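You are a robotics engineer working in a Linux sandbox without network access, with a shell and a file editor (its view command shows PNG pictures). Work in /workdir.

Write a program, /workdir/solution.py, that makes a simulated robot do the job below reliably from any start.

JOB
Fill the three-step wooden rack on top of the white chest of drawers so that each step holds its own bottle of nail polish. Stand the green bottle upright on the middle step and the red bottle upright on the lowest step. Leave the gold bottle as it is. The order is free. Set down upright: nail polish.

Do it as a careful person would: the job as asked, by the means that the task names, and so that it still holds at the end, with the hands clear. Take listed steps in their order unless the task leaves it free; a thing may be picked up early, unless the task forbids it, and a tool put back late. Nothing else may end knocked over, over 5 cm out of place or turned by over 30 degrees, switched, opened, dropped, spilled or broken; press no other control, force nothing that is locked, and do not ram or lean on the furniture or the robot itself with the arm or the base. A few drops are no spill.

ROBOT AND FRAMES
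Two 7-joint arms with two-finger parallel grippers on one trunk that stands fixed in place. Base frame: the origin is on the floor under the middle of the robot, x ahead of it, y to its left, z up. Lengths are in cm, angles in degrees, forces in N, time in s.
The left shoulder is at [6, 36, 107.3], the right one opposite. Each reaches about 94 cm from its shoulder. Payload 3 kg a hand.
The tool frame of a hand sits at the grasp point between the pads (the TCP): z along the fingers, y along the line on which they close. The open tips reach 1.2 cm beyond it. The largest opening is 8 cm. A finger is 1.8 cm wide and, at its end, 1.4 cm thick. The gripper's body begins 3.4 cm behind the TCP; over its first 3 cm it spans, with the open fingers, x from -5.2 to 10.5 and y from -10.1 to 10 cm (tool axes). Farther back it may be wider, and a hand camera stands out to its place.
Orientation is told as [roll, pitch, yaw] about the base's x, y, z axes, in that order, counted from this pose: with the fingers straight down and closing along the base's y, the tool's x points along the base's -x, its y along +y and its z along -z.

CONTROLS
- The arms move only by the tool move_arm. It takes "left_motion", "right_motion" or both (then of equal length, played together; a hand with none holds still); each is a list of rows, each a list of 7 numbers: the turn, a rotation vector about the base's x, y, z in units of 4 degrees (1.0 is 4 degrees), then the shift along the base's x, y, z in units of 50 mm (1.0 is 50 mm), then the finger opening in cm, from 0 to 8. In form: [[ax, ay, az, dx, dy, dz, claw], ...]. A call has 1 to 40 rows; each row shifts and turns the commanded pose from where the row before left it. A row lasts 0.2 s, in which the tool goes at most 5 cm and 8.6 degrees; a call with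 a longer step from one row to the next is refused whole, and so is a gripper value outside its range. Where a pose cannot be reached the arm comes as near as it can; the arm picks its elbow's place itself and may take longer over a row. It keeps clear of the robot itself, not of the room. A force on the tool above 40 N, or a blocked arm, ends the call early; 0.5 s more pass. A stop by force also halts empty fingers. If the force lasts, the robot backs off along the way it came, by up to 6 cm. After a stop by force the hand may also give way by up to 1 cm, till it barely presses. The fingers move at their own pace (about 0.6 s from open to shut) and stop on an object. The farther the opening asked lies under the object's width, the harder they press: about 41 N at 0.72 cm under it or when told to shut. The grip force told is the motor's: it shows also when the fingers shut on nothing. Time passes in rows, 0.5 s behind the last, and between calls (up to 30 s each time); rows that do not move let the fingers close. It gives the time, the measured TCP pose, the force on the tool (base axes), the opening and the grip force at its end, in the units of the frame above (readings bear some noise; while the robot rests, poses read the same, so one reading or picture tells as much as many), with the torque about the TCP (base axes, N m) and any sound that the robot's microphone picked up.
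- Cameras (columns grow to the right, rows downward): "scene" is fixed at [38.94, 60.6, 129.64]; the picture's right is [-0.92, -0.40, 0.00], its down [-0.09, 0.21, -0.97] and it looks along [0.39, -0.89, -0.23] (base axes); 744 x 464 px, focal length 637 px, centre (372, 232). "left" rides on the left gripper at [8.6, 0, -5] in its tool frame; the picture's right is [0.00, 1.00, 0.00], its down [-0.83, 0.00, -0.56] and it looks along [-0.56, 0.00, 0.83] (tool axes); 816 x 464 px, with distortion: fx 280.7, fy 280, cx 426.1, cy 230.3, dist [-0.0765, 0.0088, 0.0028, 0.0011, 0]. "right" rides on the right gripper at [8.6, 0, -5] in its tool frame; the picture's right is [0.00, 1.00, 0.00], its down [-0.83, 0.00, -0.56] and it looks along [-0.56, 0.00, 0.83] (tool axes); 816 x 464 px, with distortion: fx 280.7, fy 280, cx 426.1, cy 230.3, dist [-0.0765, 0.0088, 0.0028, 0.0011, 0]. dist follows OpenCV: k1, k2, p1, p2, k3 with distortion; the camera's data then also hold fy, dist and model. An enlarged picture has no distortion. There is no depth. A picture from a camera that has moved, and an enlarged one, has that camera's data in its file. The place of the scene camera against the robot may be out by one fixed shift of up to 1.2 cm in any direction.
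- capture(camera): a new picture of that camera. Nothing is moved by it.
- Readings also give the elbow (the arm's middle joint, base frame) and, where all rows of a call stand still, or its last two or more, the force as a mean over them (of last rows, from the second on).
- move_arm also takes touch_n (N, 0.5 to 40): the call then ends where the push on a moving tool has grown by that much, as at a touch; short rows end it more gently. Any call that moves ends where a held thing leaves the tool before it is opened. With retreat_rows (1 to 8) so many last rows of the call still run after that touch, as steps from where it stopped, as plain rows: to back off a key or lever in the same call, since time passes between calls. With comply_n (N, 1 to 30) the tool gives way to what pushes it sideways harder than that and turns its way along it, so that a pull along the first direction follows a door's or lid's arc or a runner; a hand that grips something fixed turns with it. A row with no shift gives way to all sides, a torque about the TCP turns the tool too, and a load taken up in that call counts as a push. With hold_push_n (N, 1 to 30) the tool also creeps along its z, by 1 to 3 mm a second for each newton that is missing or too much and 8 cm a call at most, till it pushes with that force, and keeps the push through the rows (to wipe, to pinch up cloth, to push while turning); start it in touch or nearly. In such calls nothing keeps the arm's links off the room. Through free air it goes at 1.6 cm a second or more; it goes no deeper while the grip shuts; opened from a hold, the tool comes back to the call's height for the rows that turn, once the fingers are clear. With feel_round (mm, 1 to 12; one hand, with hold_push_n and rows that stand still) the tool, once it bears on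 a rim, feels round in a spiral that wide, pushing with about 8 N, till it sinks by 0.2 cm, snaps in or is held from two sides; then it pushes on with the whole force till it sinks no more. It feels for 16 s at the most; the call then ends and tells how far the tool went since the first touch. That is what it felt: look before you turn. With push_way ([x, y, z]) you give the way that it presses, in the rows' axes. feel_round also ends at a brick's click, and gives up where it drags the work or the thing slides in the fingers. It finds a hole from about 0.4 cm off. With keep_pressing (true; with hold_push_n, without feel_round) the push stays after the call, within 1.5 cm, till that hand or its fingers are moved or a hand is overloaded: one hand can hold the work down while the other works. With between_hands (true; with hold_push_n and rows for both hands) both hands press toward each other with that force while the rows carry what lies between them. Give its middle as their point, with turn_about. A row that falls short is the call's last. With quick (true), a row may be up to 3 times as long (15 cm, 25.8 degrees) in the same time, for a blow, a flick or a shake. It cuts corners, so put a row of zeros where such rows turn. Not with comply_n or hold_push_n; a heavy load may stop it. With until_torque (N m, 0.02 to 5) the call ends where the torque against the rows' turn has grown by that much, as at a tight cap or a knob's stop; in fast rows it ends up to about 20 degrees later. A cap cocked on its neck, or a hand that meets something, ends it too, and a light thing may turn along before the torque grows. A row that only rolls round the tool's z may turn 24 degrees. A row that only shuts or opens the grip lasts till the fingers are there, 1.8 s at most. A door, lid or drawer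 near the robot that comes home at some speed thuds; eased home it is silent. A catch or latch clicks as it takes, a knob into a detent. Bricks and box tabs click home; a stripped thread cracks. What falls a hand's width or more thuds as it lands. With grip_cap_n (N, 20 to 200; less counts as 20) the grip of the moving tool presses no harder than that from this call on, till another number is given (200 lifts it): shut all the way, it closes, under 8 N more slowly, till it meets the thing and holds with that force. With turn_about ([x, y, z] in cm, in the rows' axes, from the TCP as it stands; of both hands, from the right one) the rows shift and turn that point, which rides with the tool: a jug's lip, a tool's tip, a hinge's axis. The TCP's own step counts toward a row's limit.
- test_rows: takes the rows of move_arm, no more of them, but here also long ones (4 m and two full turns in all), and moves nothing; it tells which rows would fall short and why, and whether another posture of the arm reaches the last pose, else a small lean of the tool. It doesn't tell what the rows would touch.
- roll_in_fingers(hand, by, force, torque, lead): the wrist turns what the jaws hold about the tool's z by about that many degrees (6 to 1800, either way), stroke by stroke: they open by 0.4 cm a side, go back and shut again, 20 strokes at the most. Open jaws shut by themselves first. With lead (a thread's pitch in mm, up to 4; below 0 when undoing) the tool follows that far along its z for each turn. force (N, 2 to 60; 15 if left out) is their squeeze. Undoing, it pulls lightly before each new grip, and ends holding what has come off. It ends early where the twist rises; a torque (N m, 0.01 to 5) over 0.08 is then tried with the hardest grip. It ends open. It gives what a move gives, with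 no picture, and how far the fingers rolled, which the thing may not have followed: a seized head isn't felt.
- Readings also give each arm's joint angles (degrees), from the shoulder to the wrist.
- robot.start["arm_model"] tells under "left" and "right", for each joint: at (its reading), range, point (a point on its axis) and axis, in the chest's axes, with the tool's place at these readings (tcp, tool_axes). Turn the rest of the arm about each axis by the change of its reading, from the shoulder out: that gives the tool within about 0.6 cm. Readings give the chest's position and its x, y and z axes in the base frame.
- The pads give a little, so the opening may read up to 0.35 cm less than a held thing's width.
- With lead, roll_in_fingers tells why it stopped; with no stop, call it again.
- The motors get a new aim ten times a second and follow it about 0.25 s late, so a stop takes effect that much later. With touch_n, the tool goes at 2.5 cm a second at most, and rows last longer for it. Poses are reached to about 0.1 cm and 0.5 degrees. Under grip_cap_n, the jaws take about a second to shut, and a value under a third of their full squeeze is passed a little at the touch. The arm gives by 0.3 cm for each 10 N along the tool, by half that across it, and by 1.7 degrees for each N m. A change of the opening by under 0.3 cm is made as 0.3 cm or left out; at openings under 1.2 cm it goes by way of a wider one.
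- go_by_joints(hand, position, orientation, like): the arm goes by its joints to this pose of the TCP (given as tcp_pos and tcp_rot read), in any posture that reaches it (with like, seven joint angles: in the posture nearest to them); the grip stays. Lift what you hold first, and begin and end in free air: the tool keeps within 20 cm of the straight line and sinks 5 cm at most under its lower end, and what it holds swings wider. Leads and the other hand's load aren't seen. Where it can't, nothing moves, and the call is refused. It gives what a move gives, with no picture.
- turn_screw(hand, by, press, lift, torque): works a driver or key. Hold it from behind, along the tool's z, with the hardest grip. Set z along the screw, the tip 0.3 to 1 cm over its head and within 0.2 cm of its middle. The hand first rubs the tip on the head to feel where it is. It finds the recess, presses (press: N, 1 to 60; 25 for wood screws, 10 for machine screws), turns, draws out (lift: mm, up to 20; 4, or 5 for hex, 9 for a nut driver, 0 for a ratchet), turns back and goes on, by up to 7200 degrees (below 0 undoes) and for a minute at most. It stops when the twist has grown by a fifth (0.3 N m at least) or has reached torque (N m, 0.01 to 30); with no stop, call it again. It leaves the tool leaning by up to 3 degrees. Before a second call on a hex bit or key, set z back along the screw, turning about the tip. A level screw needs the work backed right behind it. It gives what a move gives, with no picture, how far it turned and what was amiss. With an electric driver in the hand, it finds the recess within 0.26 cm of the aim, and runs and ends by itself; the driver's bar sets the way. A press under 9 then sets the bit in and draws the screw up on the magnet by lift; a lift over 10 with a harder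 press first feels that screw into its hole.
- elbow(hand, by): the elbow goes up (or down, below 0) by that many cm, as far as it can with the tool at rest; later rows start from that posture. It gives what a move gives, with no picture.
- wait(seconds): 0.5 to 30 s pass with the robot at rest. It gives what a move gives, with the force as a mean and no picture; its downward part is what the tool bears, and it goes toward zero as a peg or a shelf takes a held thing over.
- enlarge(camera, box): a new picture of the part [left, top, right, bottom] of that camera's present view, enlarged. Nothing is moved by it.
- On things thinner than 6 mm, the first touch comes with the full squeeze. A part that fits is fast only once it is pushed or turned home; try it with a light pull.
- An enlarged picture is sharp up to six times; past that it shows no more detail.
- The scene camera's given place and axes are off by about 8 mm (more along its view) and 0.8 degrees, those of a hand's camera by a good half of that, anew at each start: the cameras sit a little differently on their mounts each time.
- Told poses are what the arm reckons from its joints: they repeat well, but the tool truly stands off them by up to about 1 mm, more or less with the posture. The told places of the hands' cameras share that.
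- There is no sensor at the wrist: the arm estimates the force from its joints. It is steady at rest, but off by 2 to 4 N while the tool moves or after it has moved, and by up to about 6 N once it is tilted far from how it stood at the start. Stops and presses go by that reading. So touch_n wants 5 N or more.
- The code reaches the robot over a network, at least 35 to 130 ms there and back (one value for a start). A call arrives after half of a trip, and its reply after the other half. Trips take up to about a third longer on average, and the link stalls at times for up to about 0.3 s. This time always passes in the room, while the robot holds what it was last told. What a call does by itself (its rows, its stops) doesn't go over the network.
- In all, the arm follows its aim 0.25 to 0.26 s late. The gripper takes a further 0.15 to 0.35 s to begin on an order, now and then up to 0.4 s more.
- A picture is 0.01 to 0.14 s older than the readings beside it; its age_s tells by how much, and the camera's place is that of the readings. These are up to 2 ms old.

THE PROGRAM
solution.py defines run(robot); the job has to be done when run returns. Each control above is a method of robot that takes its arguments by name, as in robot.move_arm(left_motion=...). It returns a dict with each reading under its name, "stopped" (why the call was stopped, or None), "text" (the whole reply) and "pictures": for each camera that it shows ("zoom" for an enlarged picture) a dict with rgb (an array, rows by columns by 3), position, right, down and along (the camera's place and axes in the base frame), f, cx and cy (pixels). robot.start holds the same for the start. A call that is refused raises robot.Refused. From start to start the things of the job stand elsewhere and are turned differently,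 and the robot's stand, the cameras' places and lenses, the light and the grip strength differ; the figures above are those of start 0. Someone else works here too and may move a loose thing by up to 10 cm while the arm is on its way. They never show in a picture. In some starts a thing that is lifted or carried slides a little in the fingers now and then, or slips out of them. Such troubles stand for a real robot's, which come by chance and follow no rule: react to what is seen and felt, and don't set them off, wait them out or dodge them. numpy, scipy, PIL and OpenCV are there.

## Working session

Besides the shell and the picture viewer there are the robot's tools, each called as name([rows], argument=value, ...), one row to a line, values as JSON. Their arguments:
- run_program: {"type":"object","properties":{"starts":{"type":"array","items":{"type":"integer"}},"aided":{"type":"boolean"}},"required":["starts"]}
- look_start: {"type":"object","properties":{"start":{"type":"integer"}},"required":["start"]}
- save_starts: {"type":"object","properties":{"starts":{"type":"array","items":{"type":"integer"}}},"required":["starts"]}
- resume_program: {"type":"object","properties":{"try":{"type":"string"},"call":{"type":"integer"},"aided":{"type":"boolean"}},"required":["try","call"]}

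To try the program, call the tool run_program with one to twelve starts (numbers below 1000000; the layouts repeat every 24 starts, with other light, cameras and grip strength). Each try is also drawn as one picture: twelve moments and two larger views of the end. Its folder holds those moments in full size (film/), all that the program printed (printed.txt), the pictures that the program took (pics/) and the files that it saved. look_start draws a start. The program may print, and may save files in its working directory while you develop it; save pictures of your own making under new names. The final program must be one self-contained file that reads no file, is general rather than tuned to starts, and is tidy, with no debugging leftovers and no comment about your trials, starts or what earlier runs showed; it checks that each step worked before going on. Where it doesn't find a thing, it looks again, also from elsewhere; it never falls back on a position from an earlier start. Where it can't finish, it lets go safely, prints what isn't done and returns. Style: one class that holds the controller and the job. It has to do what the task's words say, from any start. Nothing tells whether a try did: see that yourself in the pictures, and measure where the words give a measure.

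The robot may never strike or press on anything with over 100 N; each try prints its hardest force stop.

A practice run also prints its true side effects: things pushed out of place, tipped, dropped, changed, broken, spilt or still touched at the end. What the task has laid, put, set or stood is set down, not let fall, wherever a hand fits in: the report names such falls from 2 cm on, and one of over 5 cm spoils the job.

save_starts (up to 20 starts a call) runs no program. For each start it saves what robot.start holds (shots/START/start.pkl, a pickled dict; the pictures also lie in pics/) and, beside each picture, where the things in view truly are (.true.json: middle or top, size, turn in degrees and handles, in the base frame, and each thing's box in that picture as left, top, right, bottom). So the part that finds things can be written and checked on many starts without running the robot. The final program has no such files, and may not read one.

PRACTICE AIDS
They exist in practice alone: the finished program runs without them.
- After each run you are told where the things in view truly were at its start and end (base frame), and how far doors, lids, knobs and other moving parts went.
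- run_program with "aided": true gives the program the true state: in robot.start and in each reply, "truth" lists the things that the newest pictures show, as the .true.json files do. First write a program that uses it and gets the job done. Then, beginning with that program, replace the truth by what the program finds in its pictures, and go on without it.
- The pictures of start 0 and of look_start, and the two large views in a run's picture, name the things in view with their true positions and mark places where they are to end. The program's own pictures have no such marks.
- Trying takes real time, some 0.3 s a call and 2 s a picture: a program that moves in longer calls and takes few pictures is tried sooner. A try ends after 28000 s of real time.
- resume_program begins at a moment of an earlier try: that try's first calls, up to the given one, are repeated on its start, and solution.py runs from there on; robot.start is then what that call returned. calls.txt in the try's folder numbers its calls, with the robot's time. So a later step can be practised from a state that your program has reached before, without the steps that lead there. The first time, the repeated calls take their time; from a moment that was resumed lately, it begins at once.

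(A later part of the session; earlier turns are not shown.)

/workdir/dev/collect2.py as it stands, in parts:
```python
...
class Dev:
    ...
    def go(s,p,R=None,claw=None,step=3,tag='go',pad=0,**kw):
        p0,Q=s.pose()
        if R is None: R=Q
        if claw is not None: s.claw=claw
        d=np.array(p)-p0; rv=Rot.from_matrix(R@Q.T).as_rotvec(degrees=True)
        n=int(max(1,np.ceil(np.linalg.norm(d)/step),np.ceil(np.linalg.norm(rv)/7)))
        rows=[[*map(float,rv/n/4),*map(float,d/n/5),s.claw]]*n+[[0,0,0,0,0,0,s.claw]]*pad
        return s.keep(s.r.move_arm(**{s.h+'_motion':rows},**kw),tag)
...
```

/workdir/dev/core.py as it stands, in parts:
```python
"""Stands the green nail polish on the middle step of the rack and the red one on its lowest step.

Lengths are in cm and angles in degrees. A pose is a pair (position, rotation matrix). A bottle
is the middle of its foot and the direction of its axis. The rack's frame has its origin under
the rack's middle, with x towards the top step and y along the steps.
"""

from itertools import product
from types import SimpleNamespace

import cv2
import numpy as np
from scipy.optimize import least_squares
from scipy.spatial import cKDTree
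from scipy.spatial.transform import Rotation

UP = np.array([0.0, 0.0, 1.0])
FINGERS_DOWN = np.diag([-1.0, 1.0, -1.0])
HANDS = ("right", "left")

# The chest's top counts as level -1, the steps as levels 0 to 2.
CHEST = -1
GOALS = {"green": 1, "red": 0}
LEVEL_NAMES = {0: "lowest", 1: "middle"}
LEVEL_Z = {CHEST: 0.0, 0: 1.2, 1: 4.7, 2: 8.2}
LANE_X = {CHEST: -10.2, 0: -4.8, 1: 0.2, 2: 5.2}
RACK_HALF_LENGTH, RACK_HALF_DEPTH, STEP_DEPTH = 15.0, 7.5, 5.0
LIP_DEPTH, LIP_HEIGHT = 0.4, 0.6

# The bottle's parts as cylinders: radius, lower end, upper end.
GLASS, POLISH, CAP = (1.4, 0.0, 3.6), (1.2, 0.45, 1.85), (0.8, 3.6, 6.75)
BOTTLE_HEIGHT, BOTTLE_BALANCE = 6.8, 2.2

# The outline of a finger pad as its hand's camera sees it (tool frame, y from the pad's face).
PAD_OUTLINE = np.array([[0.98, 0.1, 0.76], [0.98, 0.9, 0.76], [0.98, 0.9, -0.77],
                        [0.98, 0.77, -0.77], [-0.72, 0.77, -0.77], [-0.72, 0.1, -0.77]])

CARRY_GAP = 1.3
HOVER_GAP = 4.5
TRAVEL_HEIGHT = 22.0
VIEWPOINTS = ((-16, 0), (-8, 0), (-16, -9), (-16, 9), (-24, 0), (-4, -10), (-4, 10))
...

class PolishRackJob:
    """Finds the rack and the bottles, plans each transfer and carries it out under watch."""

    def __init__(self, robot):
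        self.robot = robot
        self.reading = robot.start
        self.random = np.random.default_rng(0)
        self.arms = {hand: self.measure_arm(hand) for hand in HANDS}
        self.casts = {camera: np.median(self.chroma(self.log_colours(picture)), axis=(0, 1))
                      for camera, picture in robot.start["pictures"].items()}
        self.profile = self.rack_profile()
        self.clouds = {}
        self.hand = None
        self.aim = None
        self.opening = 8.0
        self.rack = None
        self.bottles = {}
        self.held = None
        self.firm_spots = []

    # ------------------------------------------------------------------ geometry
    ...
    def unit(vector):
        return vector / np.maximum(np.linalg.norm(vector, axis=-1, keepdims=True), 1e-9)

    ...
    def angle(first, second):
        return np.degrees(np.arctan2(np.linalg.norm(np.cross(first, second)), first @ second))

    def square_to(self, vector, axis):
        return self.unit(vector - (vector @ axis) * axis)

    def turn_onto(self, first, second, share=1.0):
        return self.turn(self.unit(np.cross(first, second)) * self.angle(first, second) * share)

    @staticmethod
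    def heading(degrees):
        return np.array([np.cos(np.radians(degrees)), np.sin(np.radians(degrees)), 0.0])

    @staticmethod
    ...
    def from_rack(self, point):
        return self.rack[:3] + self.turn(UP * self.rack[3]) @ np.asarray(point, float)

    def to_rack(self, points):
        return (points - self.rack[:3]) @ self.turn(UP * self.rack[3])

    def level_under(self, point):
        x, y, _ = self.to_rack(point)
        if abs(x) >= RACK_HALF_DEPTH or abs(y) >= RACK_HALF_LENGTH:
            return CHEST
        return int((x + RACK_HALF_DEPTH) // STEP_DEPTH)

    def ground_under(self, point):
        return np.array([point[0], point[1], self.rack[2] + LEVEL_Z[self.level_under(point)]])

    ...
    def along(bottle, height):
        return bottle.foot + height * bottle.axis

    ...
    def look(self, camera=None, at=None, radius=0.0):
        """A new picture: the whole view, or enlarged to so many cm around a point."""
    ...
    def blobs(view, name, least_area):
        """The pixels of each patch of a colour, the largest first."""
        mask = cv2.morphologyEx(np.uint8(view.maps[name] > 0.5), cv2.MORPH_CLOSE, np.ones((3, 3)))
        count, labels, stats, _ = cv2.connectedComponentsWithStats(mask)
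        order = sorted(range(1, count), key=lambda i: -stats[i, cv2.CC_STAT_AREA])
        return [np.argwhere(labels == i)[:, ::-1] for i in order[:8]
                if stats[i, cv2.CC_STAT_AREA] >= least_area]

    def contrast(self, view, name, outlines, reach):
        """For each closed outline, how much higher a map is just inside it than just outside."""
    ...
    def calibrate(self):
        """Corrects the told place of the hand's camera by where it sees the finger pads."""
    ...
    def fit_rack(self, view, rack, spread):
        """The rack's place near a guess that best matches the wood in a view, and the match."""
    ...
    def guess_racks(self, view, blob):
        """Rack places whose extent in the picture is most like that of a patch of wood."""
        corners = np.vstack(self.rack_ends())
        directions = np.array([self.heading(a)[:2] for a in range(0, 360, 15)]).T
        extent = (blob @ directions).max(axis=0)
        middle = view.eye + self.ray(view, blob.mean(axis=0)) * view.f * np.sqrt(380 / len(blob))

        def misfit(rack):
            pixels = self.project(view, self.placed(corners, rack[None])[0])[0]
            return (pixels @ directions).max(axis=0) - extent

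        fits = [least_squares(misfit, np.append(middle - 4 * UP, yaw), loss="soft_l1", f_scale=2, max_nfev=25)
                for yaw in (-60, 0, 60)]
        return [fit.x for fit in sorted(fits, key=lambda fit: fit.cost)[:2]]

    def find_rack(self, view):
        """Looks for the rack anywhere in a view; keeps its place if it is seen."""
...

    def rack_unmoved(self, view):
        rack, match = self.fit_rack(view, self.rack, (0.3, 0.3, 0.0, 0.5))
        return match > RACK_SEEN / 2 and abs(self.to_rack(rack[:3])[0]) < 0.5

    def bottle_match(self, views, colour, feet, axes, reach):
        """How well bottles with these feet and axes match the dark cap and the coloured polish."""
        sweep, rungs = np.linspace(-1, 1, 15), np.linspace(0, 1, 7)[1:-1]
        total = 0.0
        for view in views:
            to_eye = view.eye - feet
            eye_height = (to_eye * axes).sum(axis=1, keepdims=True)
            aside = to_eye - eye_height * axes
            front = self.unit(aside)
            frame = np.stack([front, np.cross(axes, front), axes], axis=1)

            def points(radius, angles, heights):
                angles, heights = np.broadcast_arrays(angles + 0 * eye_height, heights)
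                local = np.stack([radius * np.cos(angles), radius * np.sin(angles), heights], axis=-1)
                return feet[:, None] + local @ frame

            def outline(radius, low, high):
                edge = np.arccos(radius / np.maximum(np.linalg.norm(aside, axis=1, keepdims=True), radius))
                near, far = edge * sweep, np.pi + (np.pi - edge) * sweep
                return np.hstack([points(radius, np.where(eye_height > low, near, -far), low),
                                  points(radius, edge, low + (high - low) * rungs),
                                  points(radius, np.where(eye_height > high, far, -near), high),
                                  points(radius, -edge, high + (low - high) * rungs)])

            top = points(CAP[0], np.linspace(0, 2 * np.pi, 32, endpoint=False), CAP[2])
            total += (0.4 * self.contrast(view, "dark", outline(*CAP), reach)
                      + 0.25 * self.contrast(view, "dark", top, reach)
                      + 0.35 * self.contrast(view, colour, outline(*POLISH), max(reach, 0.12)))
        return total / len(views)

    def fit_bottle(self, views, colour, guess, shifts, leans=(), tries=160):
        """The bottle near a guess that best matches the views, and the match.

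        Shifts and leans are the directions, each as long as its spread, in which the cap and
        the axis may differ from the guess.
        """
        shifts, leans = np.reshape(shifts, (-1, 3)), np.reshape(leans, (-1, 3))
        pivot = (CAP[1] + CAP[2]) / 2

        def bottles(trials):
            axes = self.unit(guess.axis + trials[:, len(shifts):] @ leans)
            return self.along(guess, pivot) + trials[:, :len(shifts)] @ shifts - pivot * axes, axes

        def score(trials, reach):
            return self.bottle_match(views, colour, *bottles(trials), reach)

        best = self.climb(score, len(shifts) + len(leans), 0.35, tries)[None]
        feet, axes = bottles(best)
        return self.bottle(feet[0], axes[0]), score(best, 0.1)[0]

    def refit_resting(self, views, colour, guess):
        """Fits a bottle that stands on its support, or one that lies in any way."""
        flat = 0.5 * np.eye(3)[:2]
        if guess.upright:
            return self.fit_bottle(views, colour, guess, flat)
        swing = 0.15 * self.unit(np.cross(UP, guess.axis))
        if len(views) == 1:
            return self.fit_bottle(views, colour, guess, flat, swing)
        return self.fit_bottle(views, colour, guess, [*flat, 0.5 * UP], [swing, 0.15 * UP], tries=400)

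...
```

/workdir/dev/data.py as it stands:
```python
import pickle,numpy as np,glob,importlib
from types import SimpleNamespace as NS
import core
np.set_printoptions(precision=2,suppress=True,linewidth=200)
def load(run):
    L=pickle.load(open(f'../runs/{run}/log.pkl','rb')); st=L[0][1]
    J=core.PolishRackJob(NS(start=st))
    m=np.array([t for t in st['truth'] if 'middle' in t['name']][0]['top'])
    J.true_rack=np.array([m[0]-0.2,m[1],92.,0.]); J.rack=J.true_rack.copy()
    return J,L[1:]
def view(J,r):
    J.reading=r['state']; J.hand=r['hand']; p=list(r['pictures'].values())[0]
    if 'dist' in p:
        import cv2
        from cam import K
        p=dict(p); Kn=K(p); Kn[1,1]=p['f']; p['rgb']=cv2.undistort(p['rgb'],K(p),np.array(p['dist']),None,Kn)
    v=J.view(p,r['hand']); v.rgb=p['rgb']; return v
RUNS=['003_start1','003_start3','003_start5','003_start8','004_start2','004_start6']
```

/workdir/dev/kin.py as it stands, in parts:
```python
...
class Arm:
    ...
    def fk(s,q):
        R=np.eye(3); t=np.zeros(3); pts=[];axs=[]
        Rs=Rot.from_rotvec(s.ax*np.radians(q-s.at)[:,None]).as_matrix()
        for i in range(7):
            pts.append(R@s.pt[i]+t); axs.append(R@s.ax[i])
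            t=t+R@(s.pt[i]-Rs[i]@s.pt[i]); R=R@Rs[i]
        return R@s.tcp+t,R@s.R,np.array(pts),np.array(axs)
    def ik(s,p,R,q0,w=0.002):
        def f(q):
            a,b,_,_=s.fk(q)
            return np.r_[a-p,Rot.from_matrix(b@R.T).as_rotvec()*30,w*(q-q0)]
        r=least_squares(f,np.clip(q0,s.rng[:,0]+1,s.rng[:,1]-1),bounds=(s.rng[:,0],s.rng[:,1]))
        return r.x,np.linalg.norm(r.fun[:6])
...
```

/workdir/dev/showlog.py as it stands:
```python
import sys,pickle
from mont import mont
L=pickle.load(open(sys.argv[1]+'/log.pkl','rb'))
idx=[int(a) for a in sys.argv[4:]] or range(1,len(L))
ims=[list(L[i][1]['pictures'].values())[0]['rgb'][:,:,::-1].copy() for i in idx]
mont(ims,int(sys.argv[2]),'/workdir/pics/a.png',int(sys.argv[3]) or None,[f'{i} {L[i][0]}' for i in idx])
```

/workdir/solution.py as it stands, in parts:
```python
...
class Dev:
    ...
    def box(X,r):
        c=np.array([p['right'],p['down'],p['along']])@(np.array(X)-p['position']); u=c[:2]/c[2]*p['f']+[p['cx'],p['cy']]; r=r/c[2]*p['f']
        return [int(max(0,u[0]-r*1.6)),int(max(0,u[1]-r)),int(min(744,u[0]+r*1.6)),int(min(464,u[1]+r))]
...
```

```bash
cd /workdir; cat dev/collect2.py | sed -n 38,200p; cat dev/t_mount.py; cat dev/mont.py; cat summ.py; python3 summ.py 2>/dev/null | head -40; nproc; free -g
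```

```text
        p0,Q=s.pose()
        if R is None: R=Q
        if claw is not None: s.claw=claw
        d=np.array(p)-p0; rv=Rot.from_matrix(R@Q.T).as_rotvec(degrees=True)
        n=int(max(1,np.ceil(np.linalg.norm(d)/step),np.ceil(np.linalg.norm(rv)/7)))
        rows=[[*map(float,rv/n/4),*map(float,d/n/5),s.claw]]*n+[[0,0,0,0,0,0,s.claw]]*pad
        return s.keep(s.r.move_arm(**{s.h+'_motion':rows},**kw),tag)
def tool(tilt,head): return rpy([0,tilt,180+head])
def run(robot):
    st=robot.start; log=[]
    T={}
    known={}
    def upd(rep):
        for t in rep.get('truth',[]):
            if 'middle' in t['name']: known['mid']=np.array(t['top'])
            if 'front' in t['name']: known['front']=np.array(t['top'])
        bs=[t for t in rep.get('truth',[]) if t['name']=='nail polish bottle']
        return bs
    bs=sorted([b for b in upd(st) if b['centre'][2]<96],key=lambda t:t['centre'][1])
    pos={'green':np.array(bs[0]['centre']),'red':np.array(bs[1]['centre'])}
    D={h:Dev(robot,h) for h in ('left','right')}
    for d in D.values(): d.log=log
    import builtins,io,contextlib
    def quiet(f,*a,**k):
        with contextlib.redirect_stdout(io.StringIO()): r=f(*a,**k)
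        if r.get('stopped') and 'as much as was asked' not in r['stopped']: print('   STOP',r['stopped'])
        if 'sound' in r['text'] or 'heard' in r['text']: print('   SOUND',r['text'].split('\n')[-2:])
        if 'left_tcp_pos' in r:
            for d in D.values(): d.last=r
        return r
    def shot(d,tag,box=None,col=None):
        r=robot.enlarge(camera=d.h,box=box) if box else robot.capture(camera=d.h)
        r=dict(r); r['state']={k:v for k,v in d.last.items() if k not in('pictures','truth','text')}; r['hand']=d.h
        log.append((tag,r)); bs=upd(r)
        if col and bs:
            b=min(bs,key=lambda b:np.linalg.norm(np.array(b['centre'])-pos[col]))
            if np.linalg.norm(np.array(b['centre'])-pos[col])<14:
                pos[col]=np.array(b['centre'])
                if tag in('carry','lost','after2'): print(' ',tag,d.last['time'],b['centre'],'tilt',b['tilt'],'rel',np.round(pos[col]-d.pose()[0],1),'w',d.last[d.h+'_grip_width'])
    def joints(d,p,R):
        s=1 if d.h=='right' else -1
        A=Arm(st,d.h); q,e=A.ik(p,R,np.array([20,20,0,100,0,10,-180.]))
        return quiet(lambda: d.keep(robot.go_by_joints(hand=d.h,position=list(map(float,p)),orientation=list(map(float,torpy(R))),like=list(map(float,q))),'joints'))
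    def park(h):
        d=D[h]; s=1 if h=='left' else -1
        p,R=d.pose()
        quiet(d.go,[46,s*36,128],R,step=4)
    useleft=pos['red'][1]>=0
    cur=None
    for col,step,off,h in (('green','mid',-7,'right'),('red','front',4,'left' if useleft else 'right')):
        d=D[h]; s=1 if h=='right' else -1
        if cur!=h:
            park('left' if h=='right' else 'right'); cur=h
            m=known['mid']
            joints(d,m+[-24,-s*5,22],tool(45,s*15))
            shot(d,'survey'); shot(d,'surveyz',[176,0,676,284]); shot(d,'fingers',[236,250,616,464])
            quiet(d.go,m+[-19,s*3,16],tool(55,s*30),step=4)
            shot(d,'survey2')
        R=tool(45,s*15)
        for k in range(3):
            b=pos[col].copy(); g=np.array([b[0],b[1],97.4])
            quiet(d.go,g+[-5,-s*1.3,12],R,claw=8,step=4); shot(d,'high',col=col)
            if np.linalg.norm(pos[col]-b)>0.3: print('MOVED'); continue
            quiet(d.go,g-R[:,2]*5,R,step=3); shot(d,'pre',[276,180,576,350],col=col)
            if np.linalg.norm(pos[col]-b)>0.3: print('MOVED'); continue
            break
        quiet(d.go,g,R,step=2)
        quiet(d.go,g,R,claw=0,pad=3); shot(d,'held',[276,270,576,440],col=col)
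        t=known[step]+[0,off,5.4]
        way=[g,g+[0,0,2.0],np.array([known['front'][0]-6,t[1],g[2]+2.0]),np.array([known['front'][0]-6,t[1],t[2]+2.0]),t+[0,0,2.0]]
        lost=False; prev=None
        for a,b in zip(way,way[1:]):
            n=int(np.ceil(np.linalg.norm(b-a)/2.0))
            for i in range(1,n+1):
                r=quiet(d.go,a+(b-a)*i/n,R,step=0.7)
                pos[col]=d.pose()[0]-[0,0,3.1]
                with contextlib.redirect_stdout(io.StringIO()) as o: shot(d,'carry',[276,270,576,440],col=col)
                rel=pos[col]-d.pose()[0]
                if prev is None or np.linalg.norm(rel-prev)>0.25: print(o.getvalue().strip(),'F',r[h+'_grasp_force'],'at',d.pose()[0]-g)
                else: log.pop()
                prev=rel
                if r[h+'_grip_width']<1: lost=True; break
            if lost: break
        if lost:
            quiet(d.go,d.pose()[0]+[0,0,0],R,claw=8,pad=3); quiet(d.go,d.pose()[0]+[-5,0,12],R,claw=8); shot(d,'lost',col=col); continue
        r=quiet(d.go,t+[0,0,-0.5],R,step=0.3,touch_n=5); shot(d,'down',[276,270,576,440],col=col)
        quiet(d.go,d.pose()[0],R,claw=4,pad=2)
        quiet(d.go,d.pose()[0]-R[:,2]*6,R); shot(d,'after')
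        quiet(d.go,d.pose()[0]+[-10,0,10],R,claw=8); shot(d,'after2',col=col)
        print(col,h,'goal',t)
    pickle.dump([('start',dict(st))]+[l for l in log if l[1].get('pictures')],open('log.pkl','wb'))
from data import *
import time
out={}
for run in RUNS:
    J,L=load(run)
    for h in('right','left'):
        E=[r for t,r in L if r['hand']==h and t in('survey','surveyz','survey2','high','over','after','after2')]
        if not E: continue
        arm=J.arms[h]; V=[view(J,r) for r in E]; P=[]
        for r in E: J.reading=r['state']; P.append(J.pose(h))
        O=[J.placed(J.rack_outline(v,J.rack),J.rack[None])[0] for v in V]
        def score(tr,reach):
            turns=J.turn(-0.4*tr[:,3:6]); s=0
            for v,(p,R),o in zip(V,P,O):
                loc=(o-p)@R
                seen=arm.eye+(loc-arm.eye-0.3*tr[:,None,:3])@turns.transpose(0,2,1)
                s=s+J.contrast(v,'wood',p+seen@R.T,reach)
            return s/len(V)*5
        b=J.climb(score,6,0.5,tries=200,rounds=30)
        out[run,h]=(arm.eye+0.3*b[:3],arm.eye_axes@J.turn(0.4*b[3:]).T)
        print(run,h,len(V),0.3*b[:3],0.4*b[3:],score(b[None],0.2)/5)
pickle.dump(out,open('mounts.pkl','wb'))
import sys,cv2,numpy as np
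def mont(ims,cols,out,w=None,labels=None):
    ims=[cv2.imread(i) if isinstance(i,str) else i for i in ims]
    W=w or max(i.shape[1] for i in ims)
    H=int(W*0.6) if w else max(i.shape[0] for i in ims)
    o=[]
    for k,i in enumerate(ims):
        s=min(W/i.shape[1],H/i.shape[0]) if w else 1
        if s!=1: i=cv2.resize(i,None,fx=s,fy=s,interpolation=cv2.INTER_AREA if s<1 else cv2.INTER_CUBIC)[:H,:W]
        c=np.zeros((H,W,3),np.uint8); c[:i.shape[0],:i.shape[1]]=i
        if labels: cv2.putText(c,str(labels[k]),(4,16),0,0.5,(0,255,255),1)
        o.append(c)
    while len(o)%cols: o.append(o[0]*0)
    cv2.imwrite(out,np.vstack([np.hstack(o[i:i+cols]) for i in range(0,len(o),cols)]))
if __name__=='__main__':
    mont(sys.argv[4:],int(sys.argv[2]),sys.argv[1],int(sys.argv[3]) or None,[a.split('/')[-1] for a in sys.argv[4:]])
import pickle,json,sys,glob,os
import numpy as np, cv2
ids=sorted(int(x) for x in os.listdir('shots'))
for s in ids:
    d=pickle.load(open(f'shots/{s}/start.pkl','rb'))
    th={}
    for c in ('scene','right','left'):
        for t in json.load(open(f'shots/{s}/pics/000_{c}.true.json'))['things']:
            th[(t['name'],tuple(t.get('centre',t.get('top'))))]=t
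    print(s,'L',d['left_tcp_pos'],d['left_tcp_rot'],'R',d['right_tcp_pos'],d['right_tcp_rot'],'chest',d['chest position'],'cam',d['pictures']['scene']['position'],d['pictures']['scene']['along'],d['pictures']['scene']['f'],d['pictures']['right']['f'])
    for k,t in th.items():
        if 'cap' in k[0]: continue
        print('    ',k,t['size'],t['yaw'],t.get('tilt'),t.get('foot_top_z'))
for c in ('scene','right','left'):
    for j in range(0,len(ids),6):
        ims=[]
        for s in ids[j:j+6]:
            d=pickle.load(open(f'shots/{s}/start.pkl','rb'))
            im=d['pictures'][c]['rgb'][:,:,::-1].copy()
            cv2.putText(im,str(s),(5,25),0,0.9,(0,255,255),2)
            ims.append(im)
        while len(ims)<6: ims.append(ims[0]*0)
        cv2.imwrite(f'pics/m_{c}_{j//6}.png',np.vstack([np.hstack(ims[i:i+2]) for i in (0,2,4)]))
0 L [46.9, 12.44, 127.3] [0.0, 0.0, 0.0] R [60.54, -29.2, 128.39] [0.0, 0.2, 0.1] chest [-0.01, 0.0, 107.28] cam [ 38.94  60.6  129.64] [ 0.3913 -0.8905 -0.2323] 637.4 280.7
     ('nail polish bottle', (72.5, -20.0, 94.3)) [2.8, 2.8, 4.7] -90.0 0 [92.0, 96.7]
     ('polish rack middle step', (92.7, -10.0, 96.7)) [28.0, 4.2] -90.0 None None
     ('nail polish bottle', (72.5, 0.0, 94.3)) [2.8, 2.8, 4.7] -90.0 0 [92.0, 96.7]
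     ('polish rack front step', (87.7, -10.0, 93.2)) [28.0, 4.2] -90.0 None None
1 L [47.26, 11.14, 126.56] [0.0, 0.0, 0.1] R [57.71, -38.5, 123.64] [0.0, 0.0, 0.0] chest [0.01, 0.0, 107.3] cam [ 71.99  60.19 132.96] [-0.1346 -0.9411 -0.3101] 637.4 280.7
     ('nail polish bottle', (67.0, -25.0, 94.3)) [2.8, 2.8, 4.7] -90.0 0 [92.0, 96.7]
     ('polish rack middle step', (87.2, -15.0, 96.7)) [28.0, 4.2] -90.0 None None
     ('nail polish bottle', (67.0, -5.0, 94.3)) [2.8, 2.8, 4.7] -90.0 0 [92.0, 96.7]
     ('polish rack front step', (82.2, -15.0, 93.2)) [28.0, 4.2] -90.0 None None
2 L [56.02, 17.82, 119.8] [0.0, 0.0, 0.0] R [53.35, -30.31, 125.13] [0.0, 0.1, 0.0] chest [-0.01, -0.02, 107.31] cam [ 18.57  53.4  122.55] [ 0.562  -0.8118 -0.1586] 637.4 280.7
     ('nail polish bottle', (65.4, -20.0, 94.3)) [2.8, 2.8, 4.7] -90.0 0 [92.0, 96.7]
     ('polish rack middle step', (85.6, -10.0, 96.7)) [28.0, 4.2] -90.0 None None
     ('nail polish bottle', (65.4, 0.0, 94.3)) [2.8, 2.8, 4.7] -90.0 0 [92.0, 96.7]
     ('polish rack front step', (80.6, -10.0, 93.2)) [28.0, 4.2] -90.0 None None
     ('nail polish bottle', (90.6, 0.0, 102.5)) [2.8, 2.8, 4.7] -90.0 0 [100.2, 104.9]
     ('remover bottle', (75.0, 29.0, 82.6)) [4.6, 4.6, 13.3] -102.0 0 [76.0, 89.3]
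3 L [50.71, 21.49, 128.49] [0.0, 0.1, 0.0] R [54.33, -30.95, 119.52] [0.1, 0.0, 0.0] chest [-0.01, 0.0, 107.28] cam [ 67.7   71.82 129.9 ] [-0.0251 -0.9625 -0.2701] 637.4 280.7
     ('nail polish bottle', (70.0, -11.9, 94.3)) [2.8, 2.8, 4.7] -90.0 0 [92.0, 96.7]
     ('polish rack middle step', (90.2, -1.9, 96.7)) [28.0, 4.2] -90.0 None None
     ('nail polish bottle', (70.0, 8.1, 94.3)) [2.8, 2.8, 4.7] -90.0 0 [92.0, 96.7]
     ('polish rack front step', (85.2, -1.9, 93.2)) [28.0, 4.2] -90.0 None None
4 L [57.72, 11.13, 124.79] [0.0, 0.1, 0.1] R [58.04, -30.63, 124.03] [0.0, 0.0, 0.0] chest [0.01, 0.01, 107.31] cam [ 67.16  61.35 132.35] [-0.1066 -0.9424 -0.3169] 637.4 280.7
     ('nail polish bottle', (64.4, -20.0, 94.3)) [2.8, 2.8, 4.7] -90.0 0 [92.0, 96.7]
     ('polish rack middle step', (84.6, -10.0, 96.7)) [28.0, 4.2] -90.0 None None
     ('nail polish bottle', (64.4, 0.0, 94.3)) [2.8, 2.8, 4.7] -90.0 0 [92.0, 96.7]
     ('polish rack front step', (79.6, -10.0, 93.2)) [28.0, 4.2] -90.0 None None
     ('nail polish bottle', (89.6, 0.0, 102.5)) [2.8, 2.8, 4.7] -90.0 0 [100.2, 104.9]
5 L [49.19, 21.74, 123.27] [0.0, 0.1, 0.0] R [45.94, -27.17, 126.79] [0.1, -0.1, 0.0] chest [-0.02, -0.0, 107.29] cam [ 14.78  54.31 126.68] [ 0.5981 -0.7737 -0.2092] 637.4 280.7
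     ('nail polish bottle', (64.6, -15.0, 94.3)) [2.8, 2.8, 4.7] -90.0 0 [92.0, 96.7]
     ('polish rack middle step', (84.8, -5.0, 96.7)) [28.0, 4.2] -90.0 None None
     ('nail polish bottle', (64.6, 5.0, 94.3)) [2.8, 2.8, 4.7] -90.0 0 [92.0, 96.7]
     ('polish rack front step', (79.8, -5.0, 93.2)) [28.0, 4.2] -90.0 None None
6 L [47.83, 8.17, 125.49] [0.0, 0.0, 0.0] R [48.82, -32.17, 125.94] [0.0, 0.0, 0.0] chest [0.01, -0.0, 107.3] cam [  5.72 -59.14 122.79] [ 0.7505  0.6409 -0.1614] 637.4 280.7
     ('nail polish bottle', (64.6, -25.0, 94.3)) [2.8, 2.8, 4.7] -90.0 0 [92.0, 96.7]
     ('polish rack middle step', (84.8, -15.0, 96.7)) [28.0, 4.2] -90.0 None None
     ('nail polish bottle', (64.6, -5.0, 94.3)) [2.8, 2.8, 4.7] -90.0 0 [92.0, 96.7]
     ('polish rack front step', (79.8, -15.0, 93.2)) [28.0, 4.2] -90.0 None None
7 L [50.72, 8.64, 123.01] [0.0, 0.0, 0.0] R [42.83, -32.25, 121.72] [0.1, 0.0, -0.1] chest [0.0, 0.01, 107.3] cam [ 78.8   58.93 138.32] [-0.1635 -0.9081 -0.3855] 637.4 280.7
     ('nail polish bottle', (70.0, -23.3, 94.3)) [2.8, 2.8, 4.7] -90.0 0 [92.0, 96.7]
2
               total        used        free      shared  buff/cache   available
Mem:               3           0           3           0           0           3
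Swap:              0           0           0
```

View /workdir/start0/pics/000_scene.png

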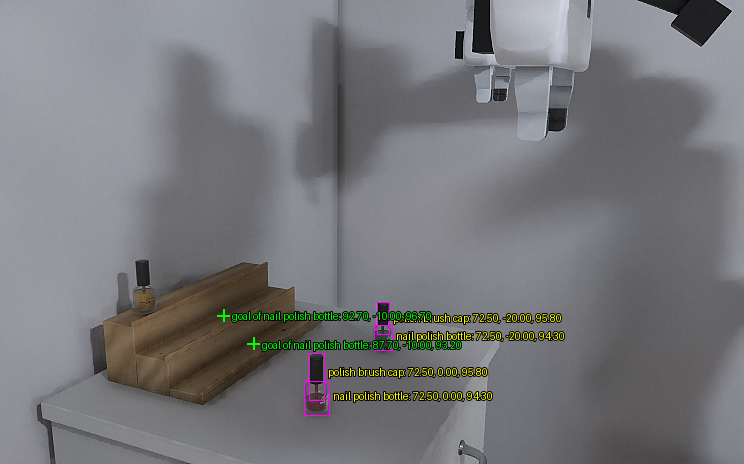

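```bash
cd /workdir; python3 - <<'E'
import pickle
L=pickle.load(open('runs/004_start2/log.pkl','rb'))
print([(i,t) for i,(t,r) in enumerate(L)])
E
cd dev; python3 showlog.py ../runs/004_start2 3 600 1 4 5 6 7 9 10 11 12
```

```text
[(0, 'start'), (1, 'survey'), (2, 'surveyz'), (3, 'fingers'), (4, 'survey2'), (5, 'high'), (6, 'pre'), (7, 'held'), (8, 'carry'), (9, 'down'), (10, 'after'), (11, 'after2'), (12, 'survey'), (13, 'surveyz'), (14, 'fingers'), (15, 'survey2'), (16, 'high'), (17, 'pre'), (18, 'held'), (19, 'carry'), (20, 'down'), (21, 'after'), (22, 'after2')]
```

View /workdir/pics/a.png

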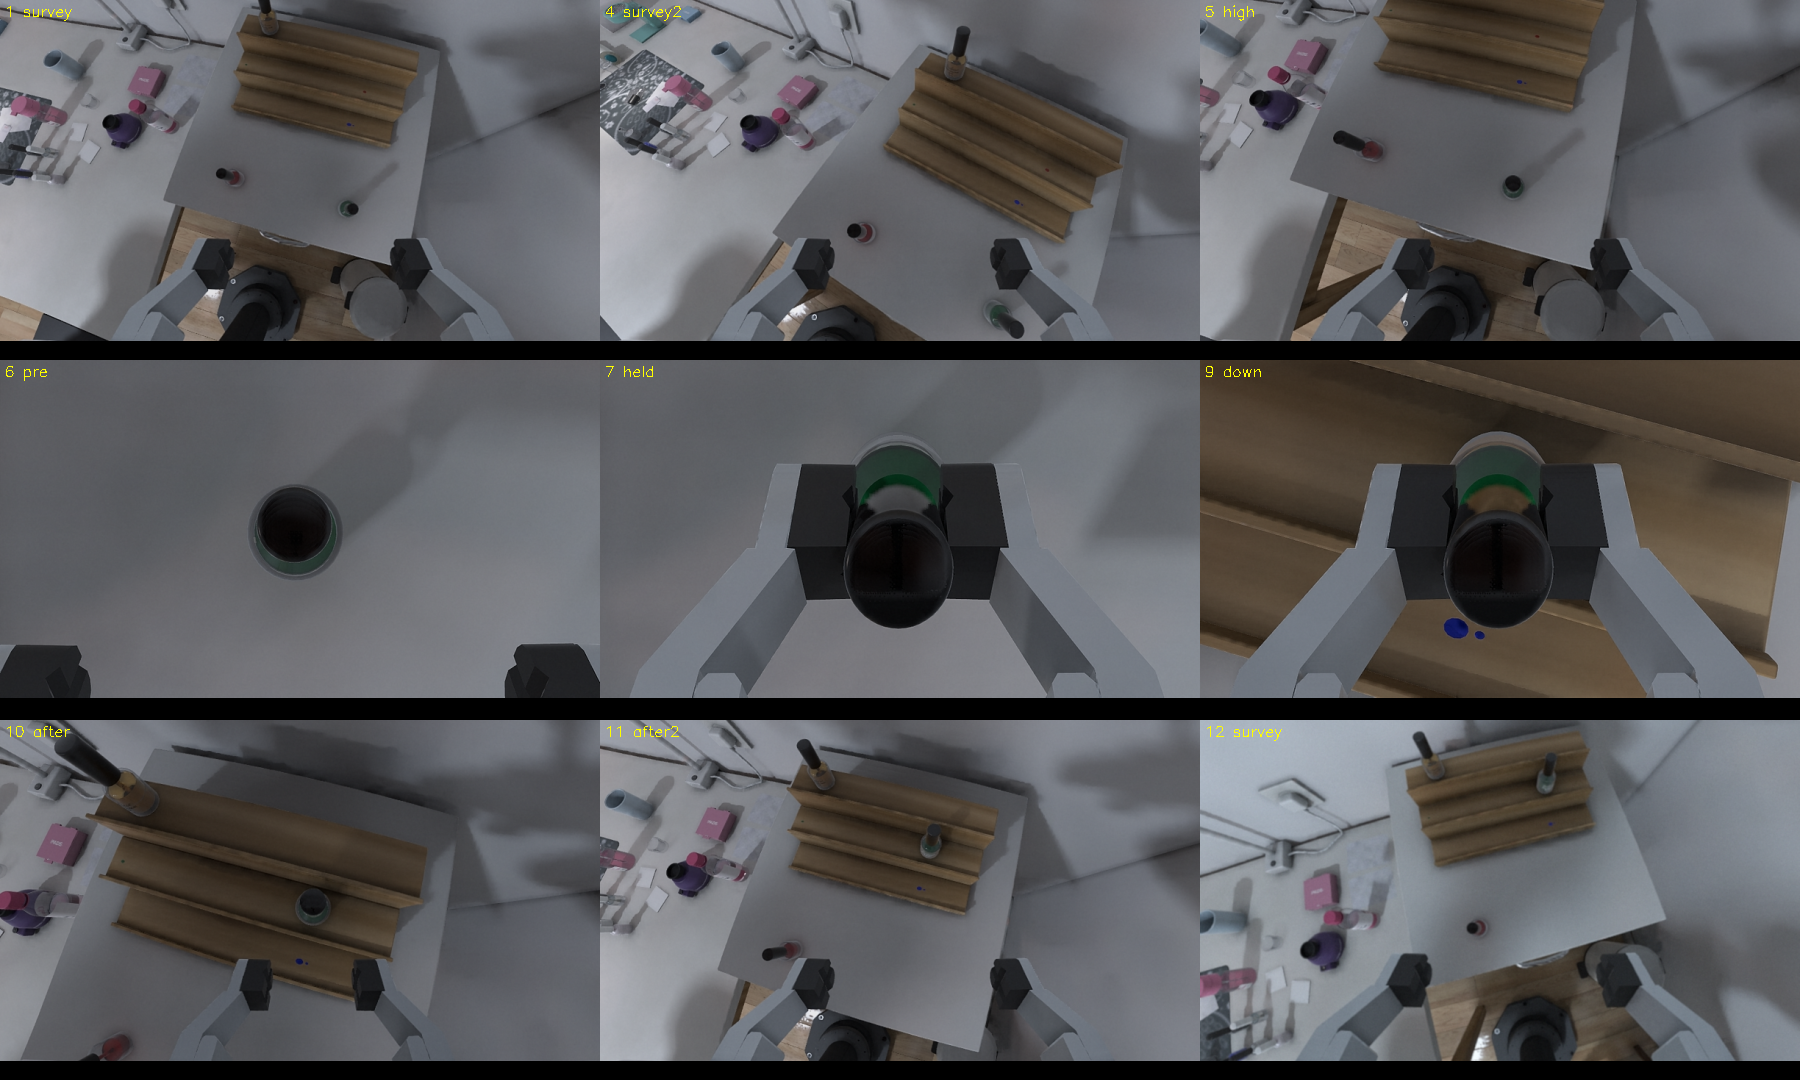

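```bash
cd /workdir/dev; python3 - <<'E'
import pickle,numpy as np
st=pickle.load(open('../shots/0/start.pkl','rb'))
for h in('right','left'):
    m=st['arm_model'][h]; print(h,m['range']); print(m['axis']); print(m['point'])
print(list(st))
E
cat > t_bias.py <<'E'
from data import *
M=pickle.load(open('mounts.pkl','rb'))
P0=core.PAD_OUTLINE.copy()
for dx in (0,0.1):
  core.PAD_OUTLINE=P0+[dx,0,0]; out={'survey':[],'surveyz':[],'after':[],'cal':[]}
  for run in RUNS:
    J,L=load(run)
    for t,r in L:
        h=r['hand']
        if t=='fingers':
            v=view(J,r); J.look=lambda **k:v; J.calibrate(); out['cal'].append(J.arms[h].eye-M[run,h][0])
    for t,r in L:
        if t in('survey','surveyz'):
            v=view(J,r); k,m=J.fit_rack(v,J.true_rack,(.5,.5,.5,1)); k,m=J.fit_rack(v,k,(.2,.2,.2,.4)); out[t].append(np.r_[k-J.true_rack,m])
        if t=='after':
            v=view(J,r); k,m=J.fit_rack(v,J.true_rack,(.3,.3,.3,.5)); out[t].append(np.r_[k-J.true_rack,m])
  for t,a in out.items(): a=np.array(a); print(dx,t,len(a),a.mean(0),a.std(0),np.abs(a).max(0))
E
python3 t_bias.py
```

```text
right [[-164.0, 164.0], [-99.0, 99.0], [-164.0, 164.0], [6.0, 174.0], [-164.0, 164.0], [-33.0, 179.0], [-209.0, 119.0]]
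[[0.0, 0.0, 1.0], [-0.0872, 0.9962, 0.0], [0.0016, 0.0001, 1.0], [-0.1242, 0.9923, 0.0001], [0.9909, 0.124, 0.0516], [-0.1241, 0.9923, -0.0002], [-0.0027, -0.0006, -1.0]]
[[6.0, -36.0, 0.0], [6.0, -36.0, 0.0], [6.05, -36.0, 31.6], [14.24, -34.97, 31.59], [51.87, -30.26, 41.81], [51.87, -30.26, 41.81], [60.57, -29.18, 31.08]]
left [[-164.0, 164.0], [-99.0, 99.0], [-164.0, 164.0], [6.0, 174.0], [-164.0, 164.0], [-33.0, 179.0], [-209.0, 119.0]]
[[0.0, 0.0, -1.0], [0.3297, 0.9441, 0.0], [0.243, -0.0849, -0.9663], [0.4682, 0.8827, 0.0402], [-0.8835, 0.4684, 0.0044], [0.4684, 0.8835, 0.0005], [0.0003, -0.0007, 1.0]]
[[6.0, 36.0, 0.0], [6.0, 36.0, 0.0], [-1.68, 38.68, 30.54], [5.33, 34.87, 32.63], [39.13, 16.57, 40.71], [39.13, 16.57, 40.71], [46.91, 12.46, 30.0]]
['stopped', 'text', 'time', 'left_tcp_pos', 'left_tcp_rot', 'left_force', 'left_ft_torque', 'left_grip_width', 'left_grasp_force', 'left_joint angles', 'left_elbow', 'right_tcp_pos', 'right_tcp_rot', 'right_force', 'right_ft_torque', 'right_grip_width', 'right_grasp_force', 'right_joint angles', 'right_elbow', 'chest position', 'chest axes', 'pictures', 'arm_model']
0 survey 10 [ 0.26  0.09 -0.18 -0.14  0.52] [0.16 0.09 0.19 0.23 0.02] [0.46 0.25 0.53 0.68 0.54]
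0 surveyz 10 [ 0.18  0.06 -0.11 -0.16  0.62] [0.16 0.09 0.2  0.25 0.01] [0.37 0.2  0.5  0.78 0.63]
0 after 11 [-0.01  0.04 -0.04 -0.08  0.54] [0.07 0.05 0.08 0.2  0.05] [0.12 0.13 0.14 0.42 0.6 ]
0 cal 10 [-0.1   0.01  0.01] [0.06 0.09 0.06] [0.19 0.17 0.1 ]
0.1 survey 10 [ 0.33  0.09 -0.11 -0.13  0.52] [0.16 0.1  0.19 0.24 0.02] [0.53 0.27 0.46 0.67 0.54]
0.1 surveyz 10 [ 0.25  0.06 -0.04 -0.16  0.62] [0.16 0.09 0.2  0.25 0.01] [0.44 0.22 0.43 0.79 0.63]
0.1 after 11 [ 0.05  0.05  0.03 -0.1   0.54] [0.07 0.05 0.08 0.18 0.05] [0.16 0.14 0.2  0.44 0.6 ]
0.1 cal 10 [-0.    0.01  0.01] [0.06 0.09 0.06] [0.09 0.17 0.1 ]
```

```bash
cd /workdir/dev; cp core.py core_v0.py; python3 - <<'E'
s=open('core.py').read()
head_end=s.index('class PolishRackJob')
head='''"""Stands the green nail polish on the middle step of the rack and the red one on its lowest step.

Lengths are in cm and angles in degrees. A pose is a pair (position, rotation matrix). A bottle
is the middle of its foot and the direction of its axis, and a grip is a bottle in the tool frame.
The rack's frame has its origin under the rack's middle, x towards the top step, y along the steps.
"""

from collections import Counter
from itertools import islice, product
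from types import SimpleNamespace

import cv2
import numpy as np
from scipy.optimize import least_squares
from scipy.spatial import cKDTree
from scipy.spatial.transform import Rotation

X, Y, Z = np.eye(3)
UP = Z
FINGERS_DOWN = np.diag([-1.0, 1.0, -1.0])
HANDS = ("right", "left")

# The chest's top counts as level -1, the steps as levels 0 to 2.
CHEST = -1
GOALS = {"green": 1, "red": 0}
LEVEL_NAMES = {0: "lowest", 1: "middle"}
LEVEL_Z = {CHEST: 0.0, 0: 1.2, 1: 4.7, 2: 8.2}
LANE_X = {CHEST: -10.2, 0: -4.8, 1: 0.2, 2: 5.2}
RACK_HALF_LENGTH, RACK_HALF_DEPTH, STEP_DEPTH = 15.0, 7.5, 5.0
LIP_DEPTH, LIP_HEIGHT = 0.4, 0.6
ROOM_BEHIND, ROOM_ASIDE = 10.5, 50.0

# The bottle's parts as cylinders: radius, lower end, upper end.
GLASS, POLISH, CAP = (1.4, 0.0, 3.6), (1.2, 0.45, 1.85), (0.8, 3.6, 6.75)
BOTTLE_HEIGHT, GRIP_HEIGHT = 6.8, 5.0

# The hand as boxes in the tool frame, with the spacing of their sample points. The y of the
# finger's boxes and of the pad's outline, as the hand's camera sees it, counts from the pad's face.
HAND_BOXES = (((-2.3, -10.1, -6.4), (2.3, 10.1, -3.4), 2.0), ((-3.2, -10.4, -13), (3.2, 10.4, -6.4), 2.5),
              ((-5.2, -2.5, -11), (-3.0, 2.5, -5.0), 2.5), ((7.3, -2.2, -7.7), (10.5, 2.2, -4.2), 2.0),
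              ((-7.0, -7.0, -30), (7.0, 7.0, -13), 3.5))
FINGER_BOXES = (((-0.95, 0.0, -1.0), (0.95, 1.45, 1.2), 0.8), ((-1.05, 0.6, -3.4), (1.05, 2.6, -1.0), 1.2))
PAD_OUTLINE = np.array([[0.98, 0.1, 0.76], [0.98, 0.9, 0.76], [0.98, 0.9, -0.77],
                        [0.98, 0.77, -0.77], [-0.72, 0.77, -0.77], [-0.72, 0.1, -0.77]])
WRIST_RADIUS = 7.5

# Angles between the fingers and a bottle's axis; above 0 the camera is on the side of the cap.
STANDING_SLANTS = (10, 20, 30, 38, 46, 52, 58)
LYING_SLANTS = (-40, 65, -65, 90, -90, 110, -110)

CARRY_GAP = 1.3
TRAVEL_HEIGHT, SURVEY_HEIGHT = 20.0, 26.0
VIEWPOINTS = ((-23, -3, 45), (-12, 0, 35), (-23, -14, 42), (-23, 10, 42), (-30, 0, 28), (-6, -12, 35))
MOST_ATTEMPTS = 16

# The least matches between model and picture that count as seen.
RACK_SEEN, BOTTLE_SEEN, BOTTLE_HELD, PADS_SEEN = 0.2, 0.2, 0.15, 0.15


'''
s=head+s[head_end:]
def rep(a,b):
    global s
    assert s.count(a)==1,a
    s=s.replace(a,b)
rep('''        self.clouds = {}
        self.hand = None
        self.aim = None
        self.opening = 8.0
        self.rack = None
        self.bottles = {}
        self.held = None
        self.firm_spots = []
''','''        self.hand_points = np.vstack([self.sampled(*box) for box in HAND_BOXES])
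        self.finger_points = np.vstack([self.sampled(*box) for box in FINGER_BOXES])
        self.hand = None
        self.opening = 8.0
        self.rack = None
        self.bottles = {}
        self.colour = None
        self.held = None
        self.firm_x = LANE_X[CHEST]
        self.setbacks = Counter()
''')
rep('''        return np.degrees(np.arctan2(np.linalg.norm(np.cross(first, second)), first @ second))

    def square_to(self, vector, axis):
        return self.unit(vector - (vector @ axis) * axis)

    def turn_onto(self, first, second, share=1.0):
        return self.turn(self.unit(np.cross(first, second)) * self.angle(first, second) * share)

    @staticmethod
    def heading(degrees):
        return np.array([np.cos(np.radians(degrees)), np.sin(np.radians(degrees)), 0.0])
''','''        sine = np.linalg.norm(np.cross(first, second), axis=-1)
        return np.degrees(np.arctan2(sine, (first * second).sum(axis=-1)))

    @staticmethod
    def angle_about(axis, first, second):
        sine = (np.cross(first, second) * axis).sum(axis=-1)
        return np.degrees(np.arctan2(sine, (first * second).sum(axis=-1)))

    def square_to(self, vector, axis):
        return self.unit(vector - (vector * axis).sum(axis=-1, keepdims=True) * axis)

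    def frame(self, axis, direction):
        axis, direction = np.broadcast_arrays(axis, self.square_to(direction, axis))
        return np.stack([axis, direction, np.cross(axis, direction)], axis=-1)

    @staticmethod
    def heading(degrees):
        radians = np.radians(degrees)
        return np.stack([np.cos(radians), np.sin(radians), 0 * radians], axis=-1)

    @staticmethod
    def sampled(low, high, spacing):
        """Points that fill a box."""
        ticks = [np.linspace(a, b, int(np.ceil((b - a) / spacing)) + 1) for a, b in zip(low, high)]
        return np.array(list(product(*ticks)))
''')
rep('''        directions = np.array([self.heading(a)[:2] for a in range(0, 360, 15)]).T
''','''        directions = self.heading(np.arange(0, 360, 15)).T[:2]
''')
i=s.index('    def rack_unmoved'); j=s.index('    def bottle_match')
s=s[:i]+'''    def confirm_rack(self):
        """Refines the rack's place from close by; tells whether it still stands where it stood."""
        rack, match = self.fit_rack(self.look(), self.rack, (0.3, 0.3, 0.0, 0.5))
        unmoved = match > RACK_SEEN and np.abs(self.to_rack(rack[:3])).max() < 1.2
        if unmoved:
            self.rack = rack
        return unmoved

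'''+s[j:]
i=s.index('    def refit_resting')
s=s[:i]+'''    def refit_resting(self, view, colour, guess):
        """Fits a bottle that stands or lies on the same support as the guess."""
        swings = () if guess.upright else 0.15 * self.unit(np.cross(UP, guess.axis))
        return self.fit_bottle(view, colour, guess, [0.5 * X, 0.5 * Y], swings)

    def resting_guesses(self, view, colour):
        """For each patch of a colour, bottles that stand or lie there on the chest or on a step."""
        least_area = 0.3 * (view.f / (view.eye[2] - self.rack[2])) ** 2
        axes = self.heading(np.arange(0, 360, 10))
        for blob, (level, height) in product(self.blobs(view, colour, least_area), LEVEL_Z.items()):
            ray = self.ray(view, blob.mean(axis=0))
            polish = view.eye + ray * (self.rack[2] + height + GLASS[0] - view.eye[2]) / min(ray[2], -0.05)
            nearby = {self.level_under(spot) for spot in polish + 0.8 * axes[::9]}
            if level in nearby and np.all(np.abs(self.to_rack(polish)[:2]) < (36, 27)):
                feet = polish - 1.1 * axes
                best = np.argmax(self.bottle_match(view, colour, feet, axes, 0.3))
                yield self.bottle(polish - GLASS[0] * UP)
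                yield self.bottle(feet[best], axes[best])

    def find_bottle(self, views, colour, expected):
        """The bottle of a colour, where it is expected or anywhere else, if one of the views shows it."""
        fits = [self.refit_resting(view, colour, guess) for view in views
                for guess in [*expected, *self.resting_guesses(view, colour)]]
        bottle, match = max(fits, key=lambda fit: fit[1], default=(None, 0.0))
        return bottle if match > BOTTLE_SEEN else None

    def see_between_fingers(self, guess):
        """The bottle in the fingers, near a guess or slid and tilted from it; None if not there."""
        side = self.pose()[1][:, 1]
        swing = np.cross(side, guess.axis)
        shifts = np.array([UP, np.cross(side, UP), 0.3 * side])
        view = self.look(at=self.along(guess, 4.5), radius=3.5)
        fits = [self.fit_bottle(view, self.colour, guess, 0.15 * shifts, 0.02 * swing)]
        slid = self.bottle(guess.foot - 1.2 * UP, guess.axis)
        for lean in (0.08, 0.3):
            fits.append(self.fit_bottle(view, self.colour, slid, shifts * [[0.9], [0.6], [0.2]], lean * swing, 400))
        bottle, match = max(zip(fits, (0.03, 0.015, 0.0)), key=lambda fit: fit[0][1] + fit[1])[0]
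        return bottle if match > BOTTLE_HELD else None

    # ------------------------------------------------------------------ the arms

    def measure_arm(self, hand):
        """The lengths of an arm's links and the told place of its camera in the tool frame."""
        start = self.robot.start
        model, picture = start["arm_model"][hand], start["pictures"][hand]
        shoulder, elbow, wrist = (np.array(model["point"][i]) for i in (0, 3, 4))
        tool_z, to_tool = np.array(model["tool_axes"][2]), np.array(model["tcp"]) - wrist
        kink = self.angle(wrist - elbow, np.array(model["axis"][4]))
        position, rotation = self.pose(hand)
        return SimpleNamespace(
            shoulder=shoulder @ np.array(start["chest axes"]) + start["chest position"],
            upper=np.linalg.norm(elbow - shoulder), fore=np.linalg.norm(wrist - elbow),
            kink=np.radians(min(kink, 180 - kink)), tool=to_tool @ tool_z,
            offset=np.linalg.norm(np.cross(to_tool, tool_z)), twists=model["range"][6],
            sense=np.sign(model["axis"][6] @ tool_z), calibrated=False,
            eye=(picture["position"] - position) @ rotation,
            eye_axes=np.array([picture["right"], picture["down"], picture["along"]]) @ rotation)

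    def pose(self, hand=None):
        hand = hand or self.hand
        turn = Rotation.from_euler("xyz", self.reading[f"{hand}_tcp_rot"], degrees=True)
        return np.array(self.reading[f"{hand}_tcp_pos"]), turn.as_matrix() @ FINGERS_DOWN

    def width(self):
        return self.reading[f"{self.hand}_grip_width"]

    def posture(self, hand, pose):
        """How an arm with its elbow up stands at poses, and the strain (infinite out of reach)."""
        arm, (position, rotation) = self.arms[hand], pose
        tool_z = rotation[..., 2]
        flange = position - arm.tool * tool_z
        forearm = self.unit(flange - arm.shoulder)
        for _ in range(8):
            outward = self.square_to(forearm, tool_z)
            wrist = flange - arm.offset * outward
            span = np.linalg.norm(wrist - arm.shoulder, axis=-1, keepdims=True)
            line = (wrist - arm.shoulder) / span
            cosine = (span ** 2 + arm.fore ** 2 - arm.upper ** 2) / (2 * span * arm.fore)
            slope = np.arccos(np.clip(cosine, -1, 1)) + arm.kink
            forearm = np.cos(slope) * line + np.sin(slope) * self.square_to(-UP, line)
        spare = arm.upper + arm.fore - span[..., 0]
        bend = self.angle(forearm, tool_z)
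        roll = self.angle(self.square_to(tool_z, forearm), self.square_to(-UP, forearm))
        low, high = arm.twists
        twist = low + (arm.sense * self.angle_about(tool_z, -outward, rotation[..., 0]) - low) % 360
        leeway = np.minimum(twist - low, high - twist)
        strain = (np.maximum(6 - spare, 0) + np.maximum(35 - bend, 0) / 6 + roll / 25
                  + np.maximum(45 - leeway, 0) / 10)
        reachable = (spare > 1.5) & (bend > 12) & (roll < 110) & (leeway > 6)
        return SimpleNamespace(strain=np.where(reachable, strain, np.inf), wrist=wrist, twist=twist)

    def between(self, hand, first, second, step, turn_step):
        """Poses in even steps to the second pose, rolling the way that the last joint allows."""
        (start, begin), (goal, end) = first, second
        swing = self.unit(np.cross(begin[:, 2], end[:, 2])) * self.angle(begin[:, 2], end[:, 2])
        roll = self.angle_about(end[:, 2], self.turn(swing) @ begin[:, 0], end[:, 0])
        twist = self.arms[hand].sense * (self.posture(hand, second).twist - self.posture(hand, first).twist)
        if abs(roll) > 60:
            roll += 360 * np.round((twist - roll) / 360)
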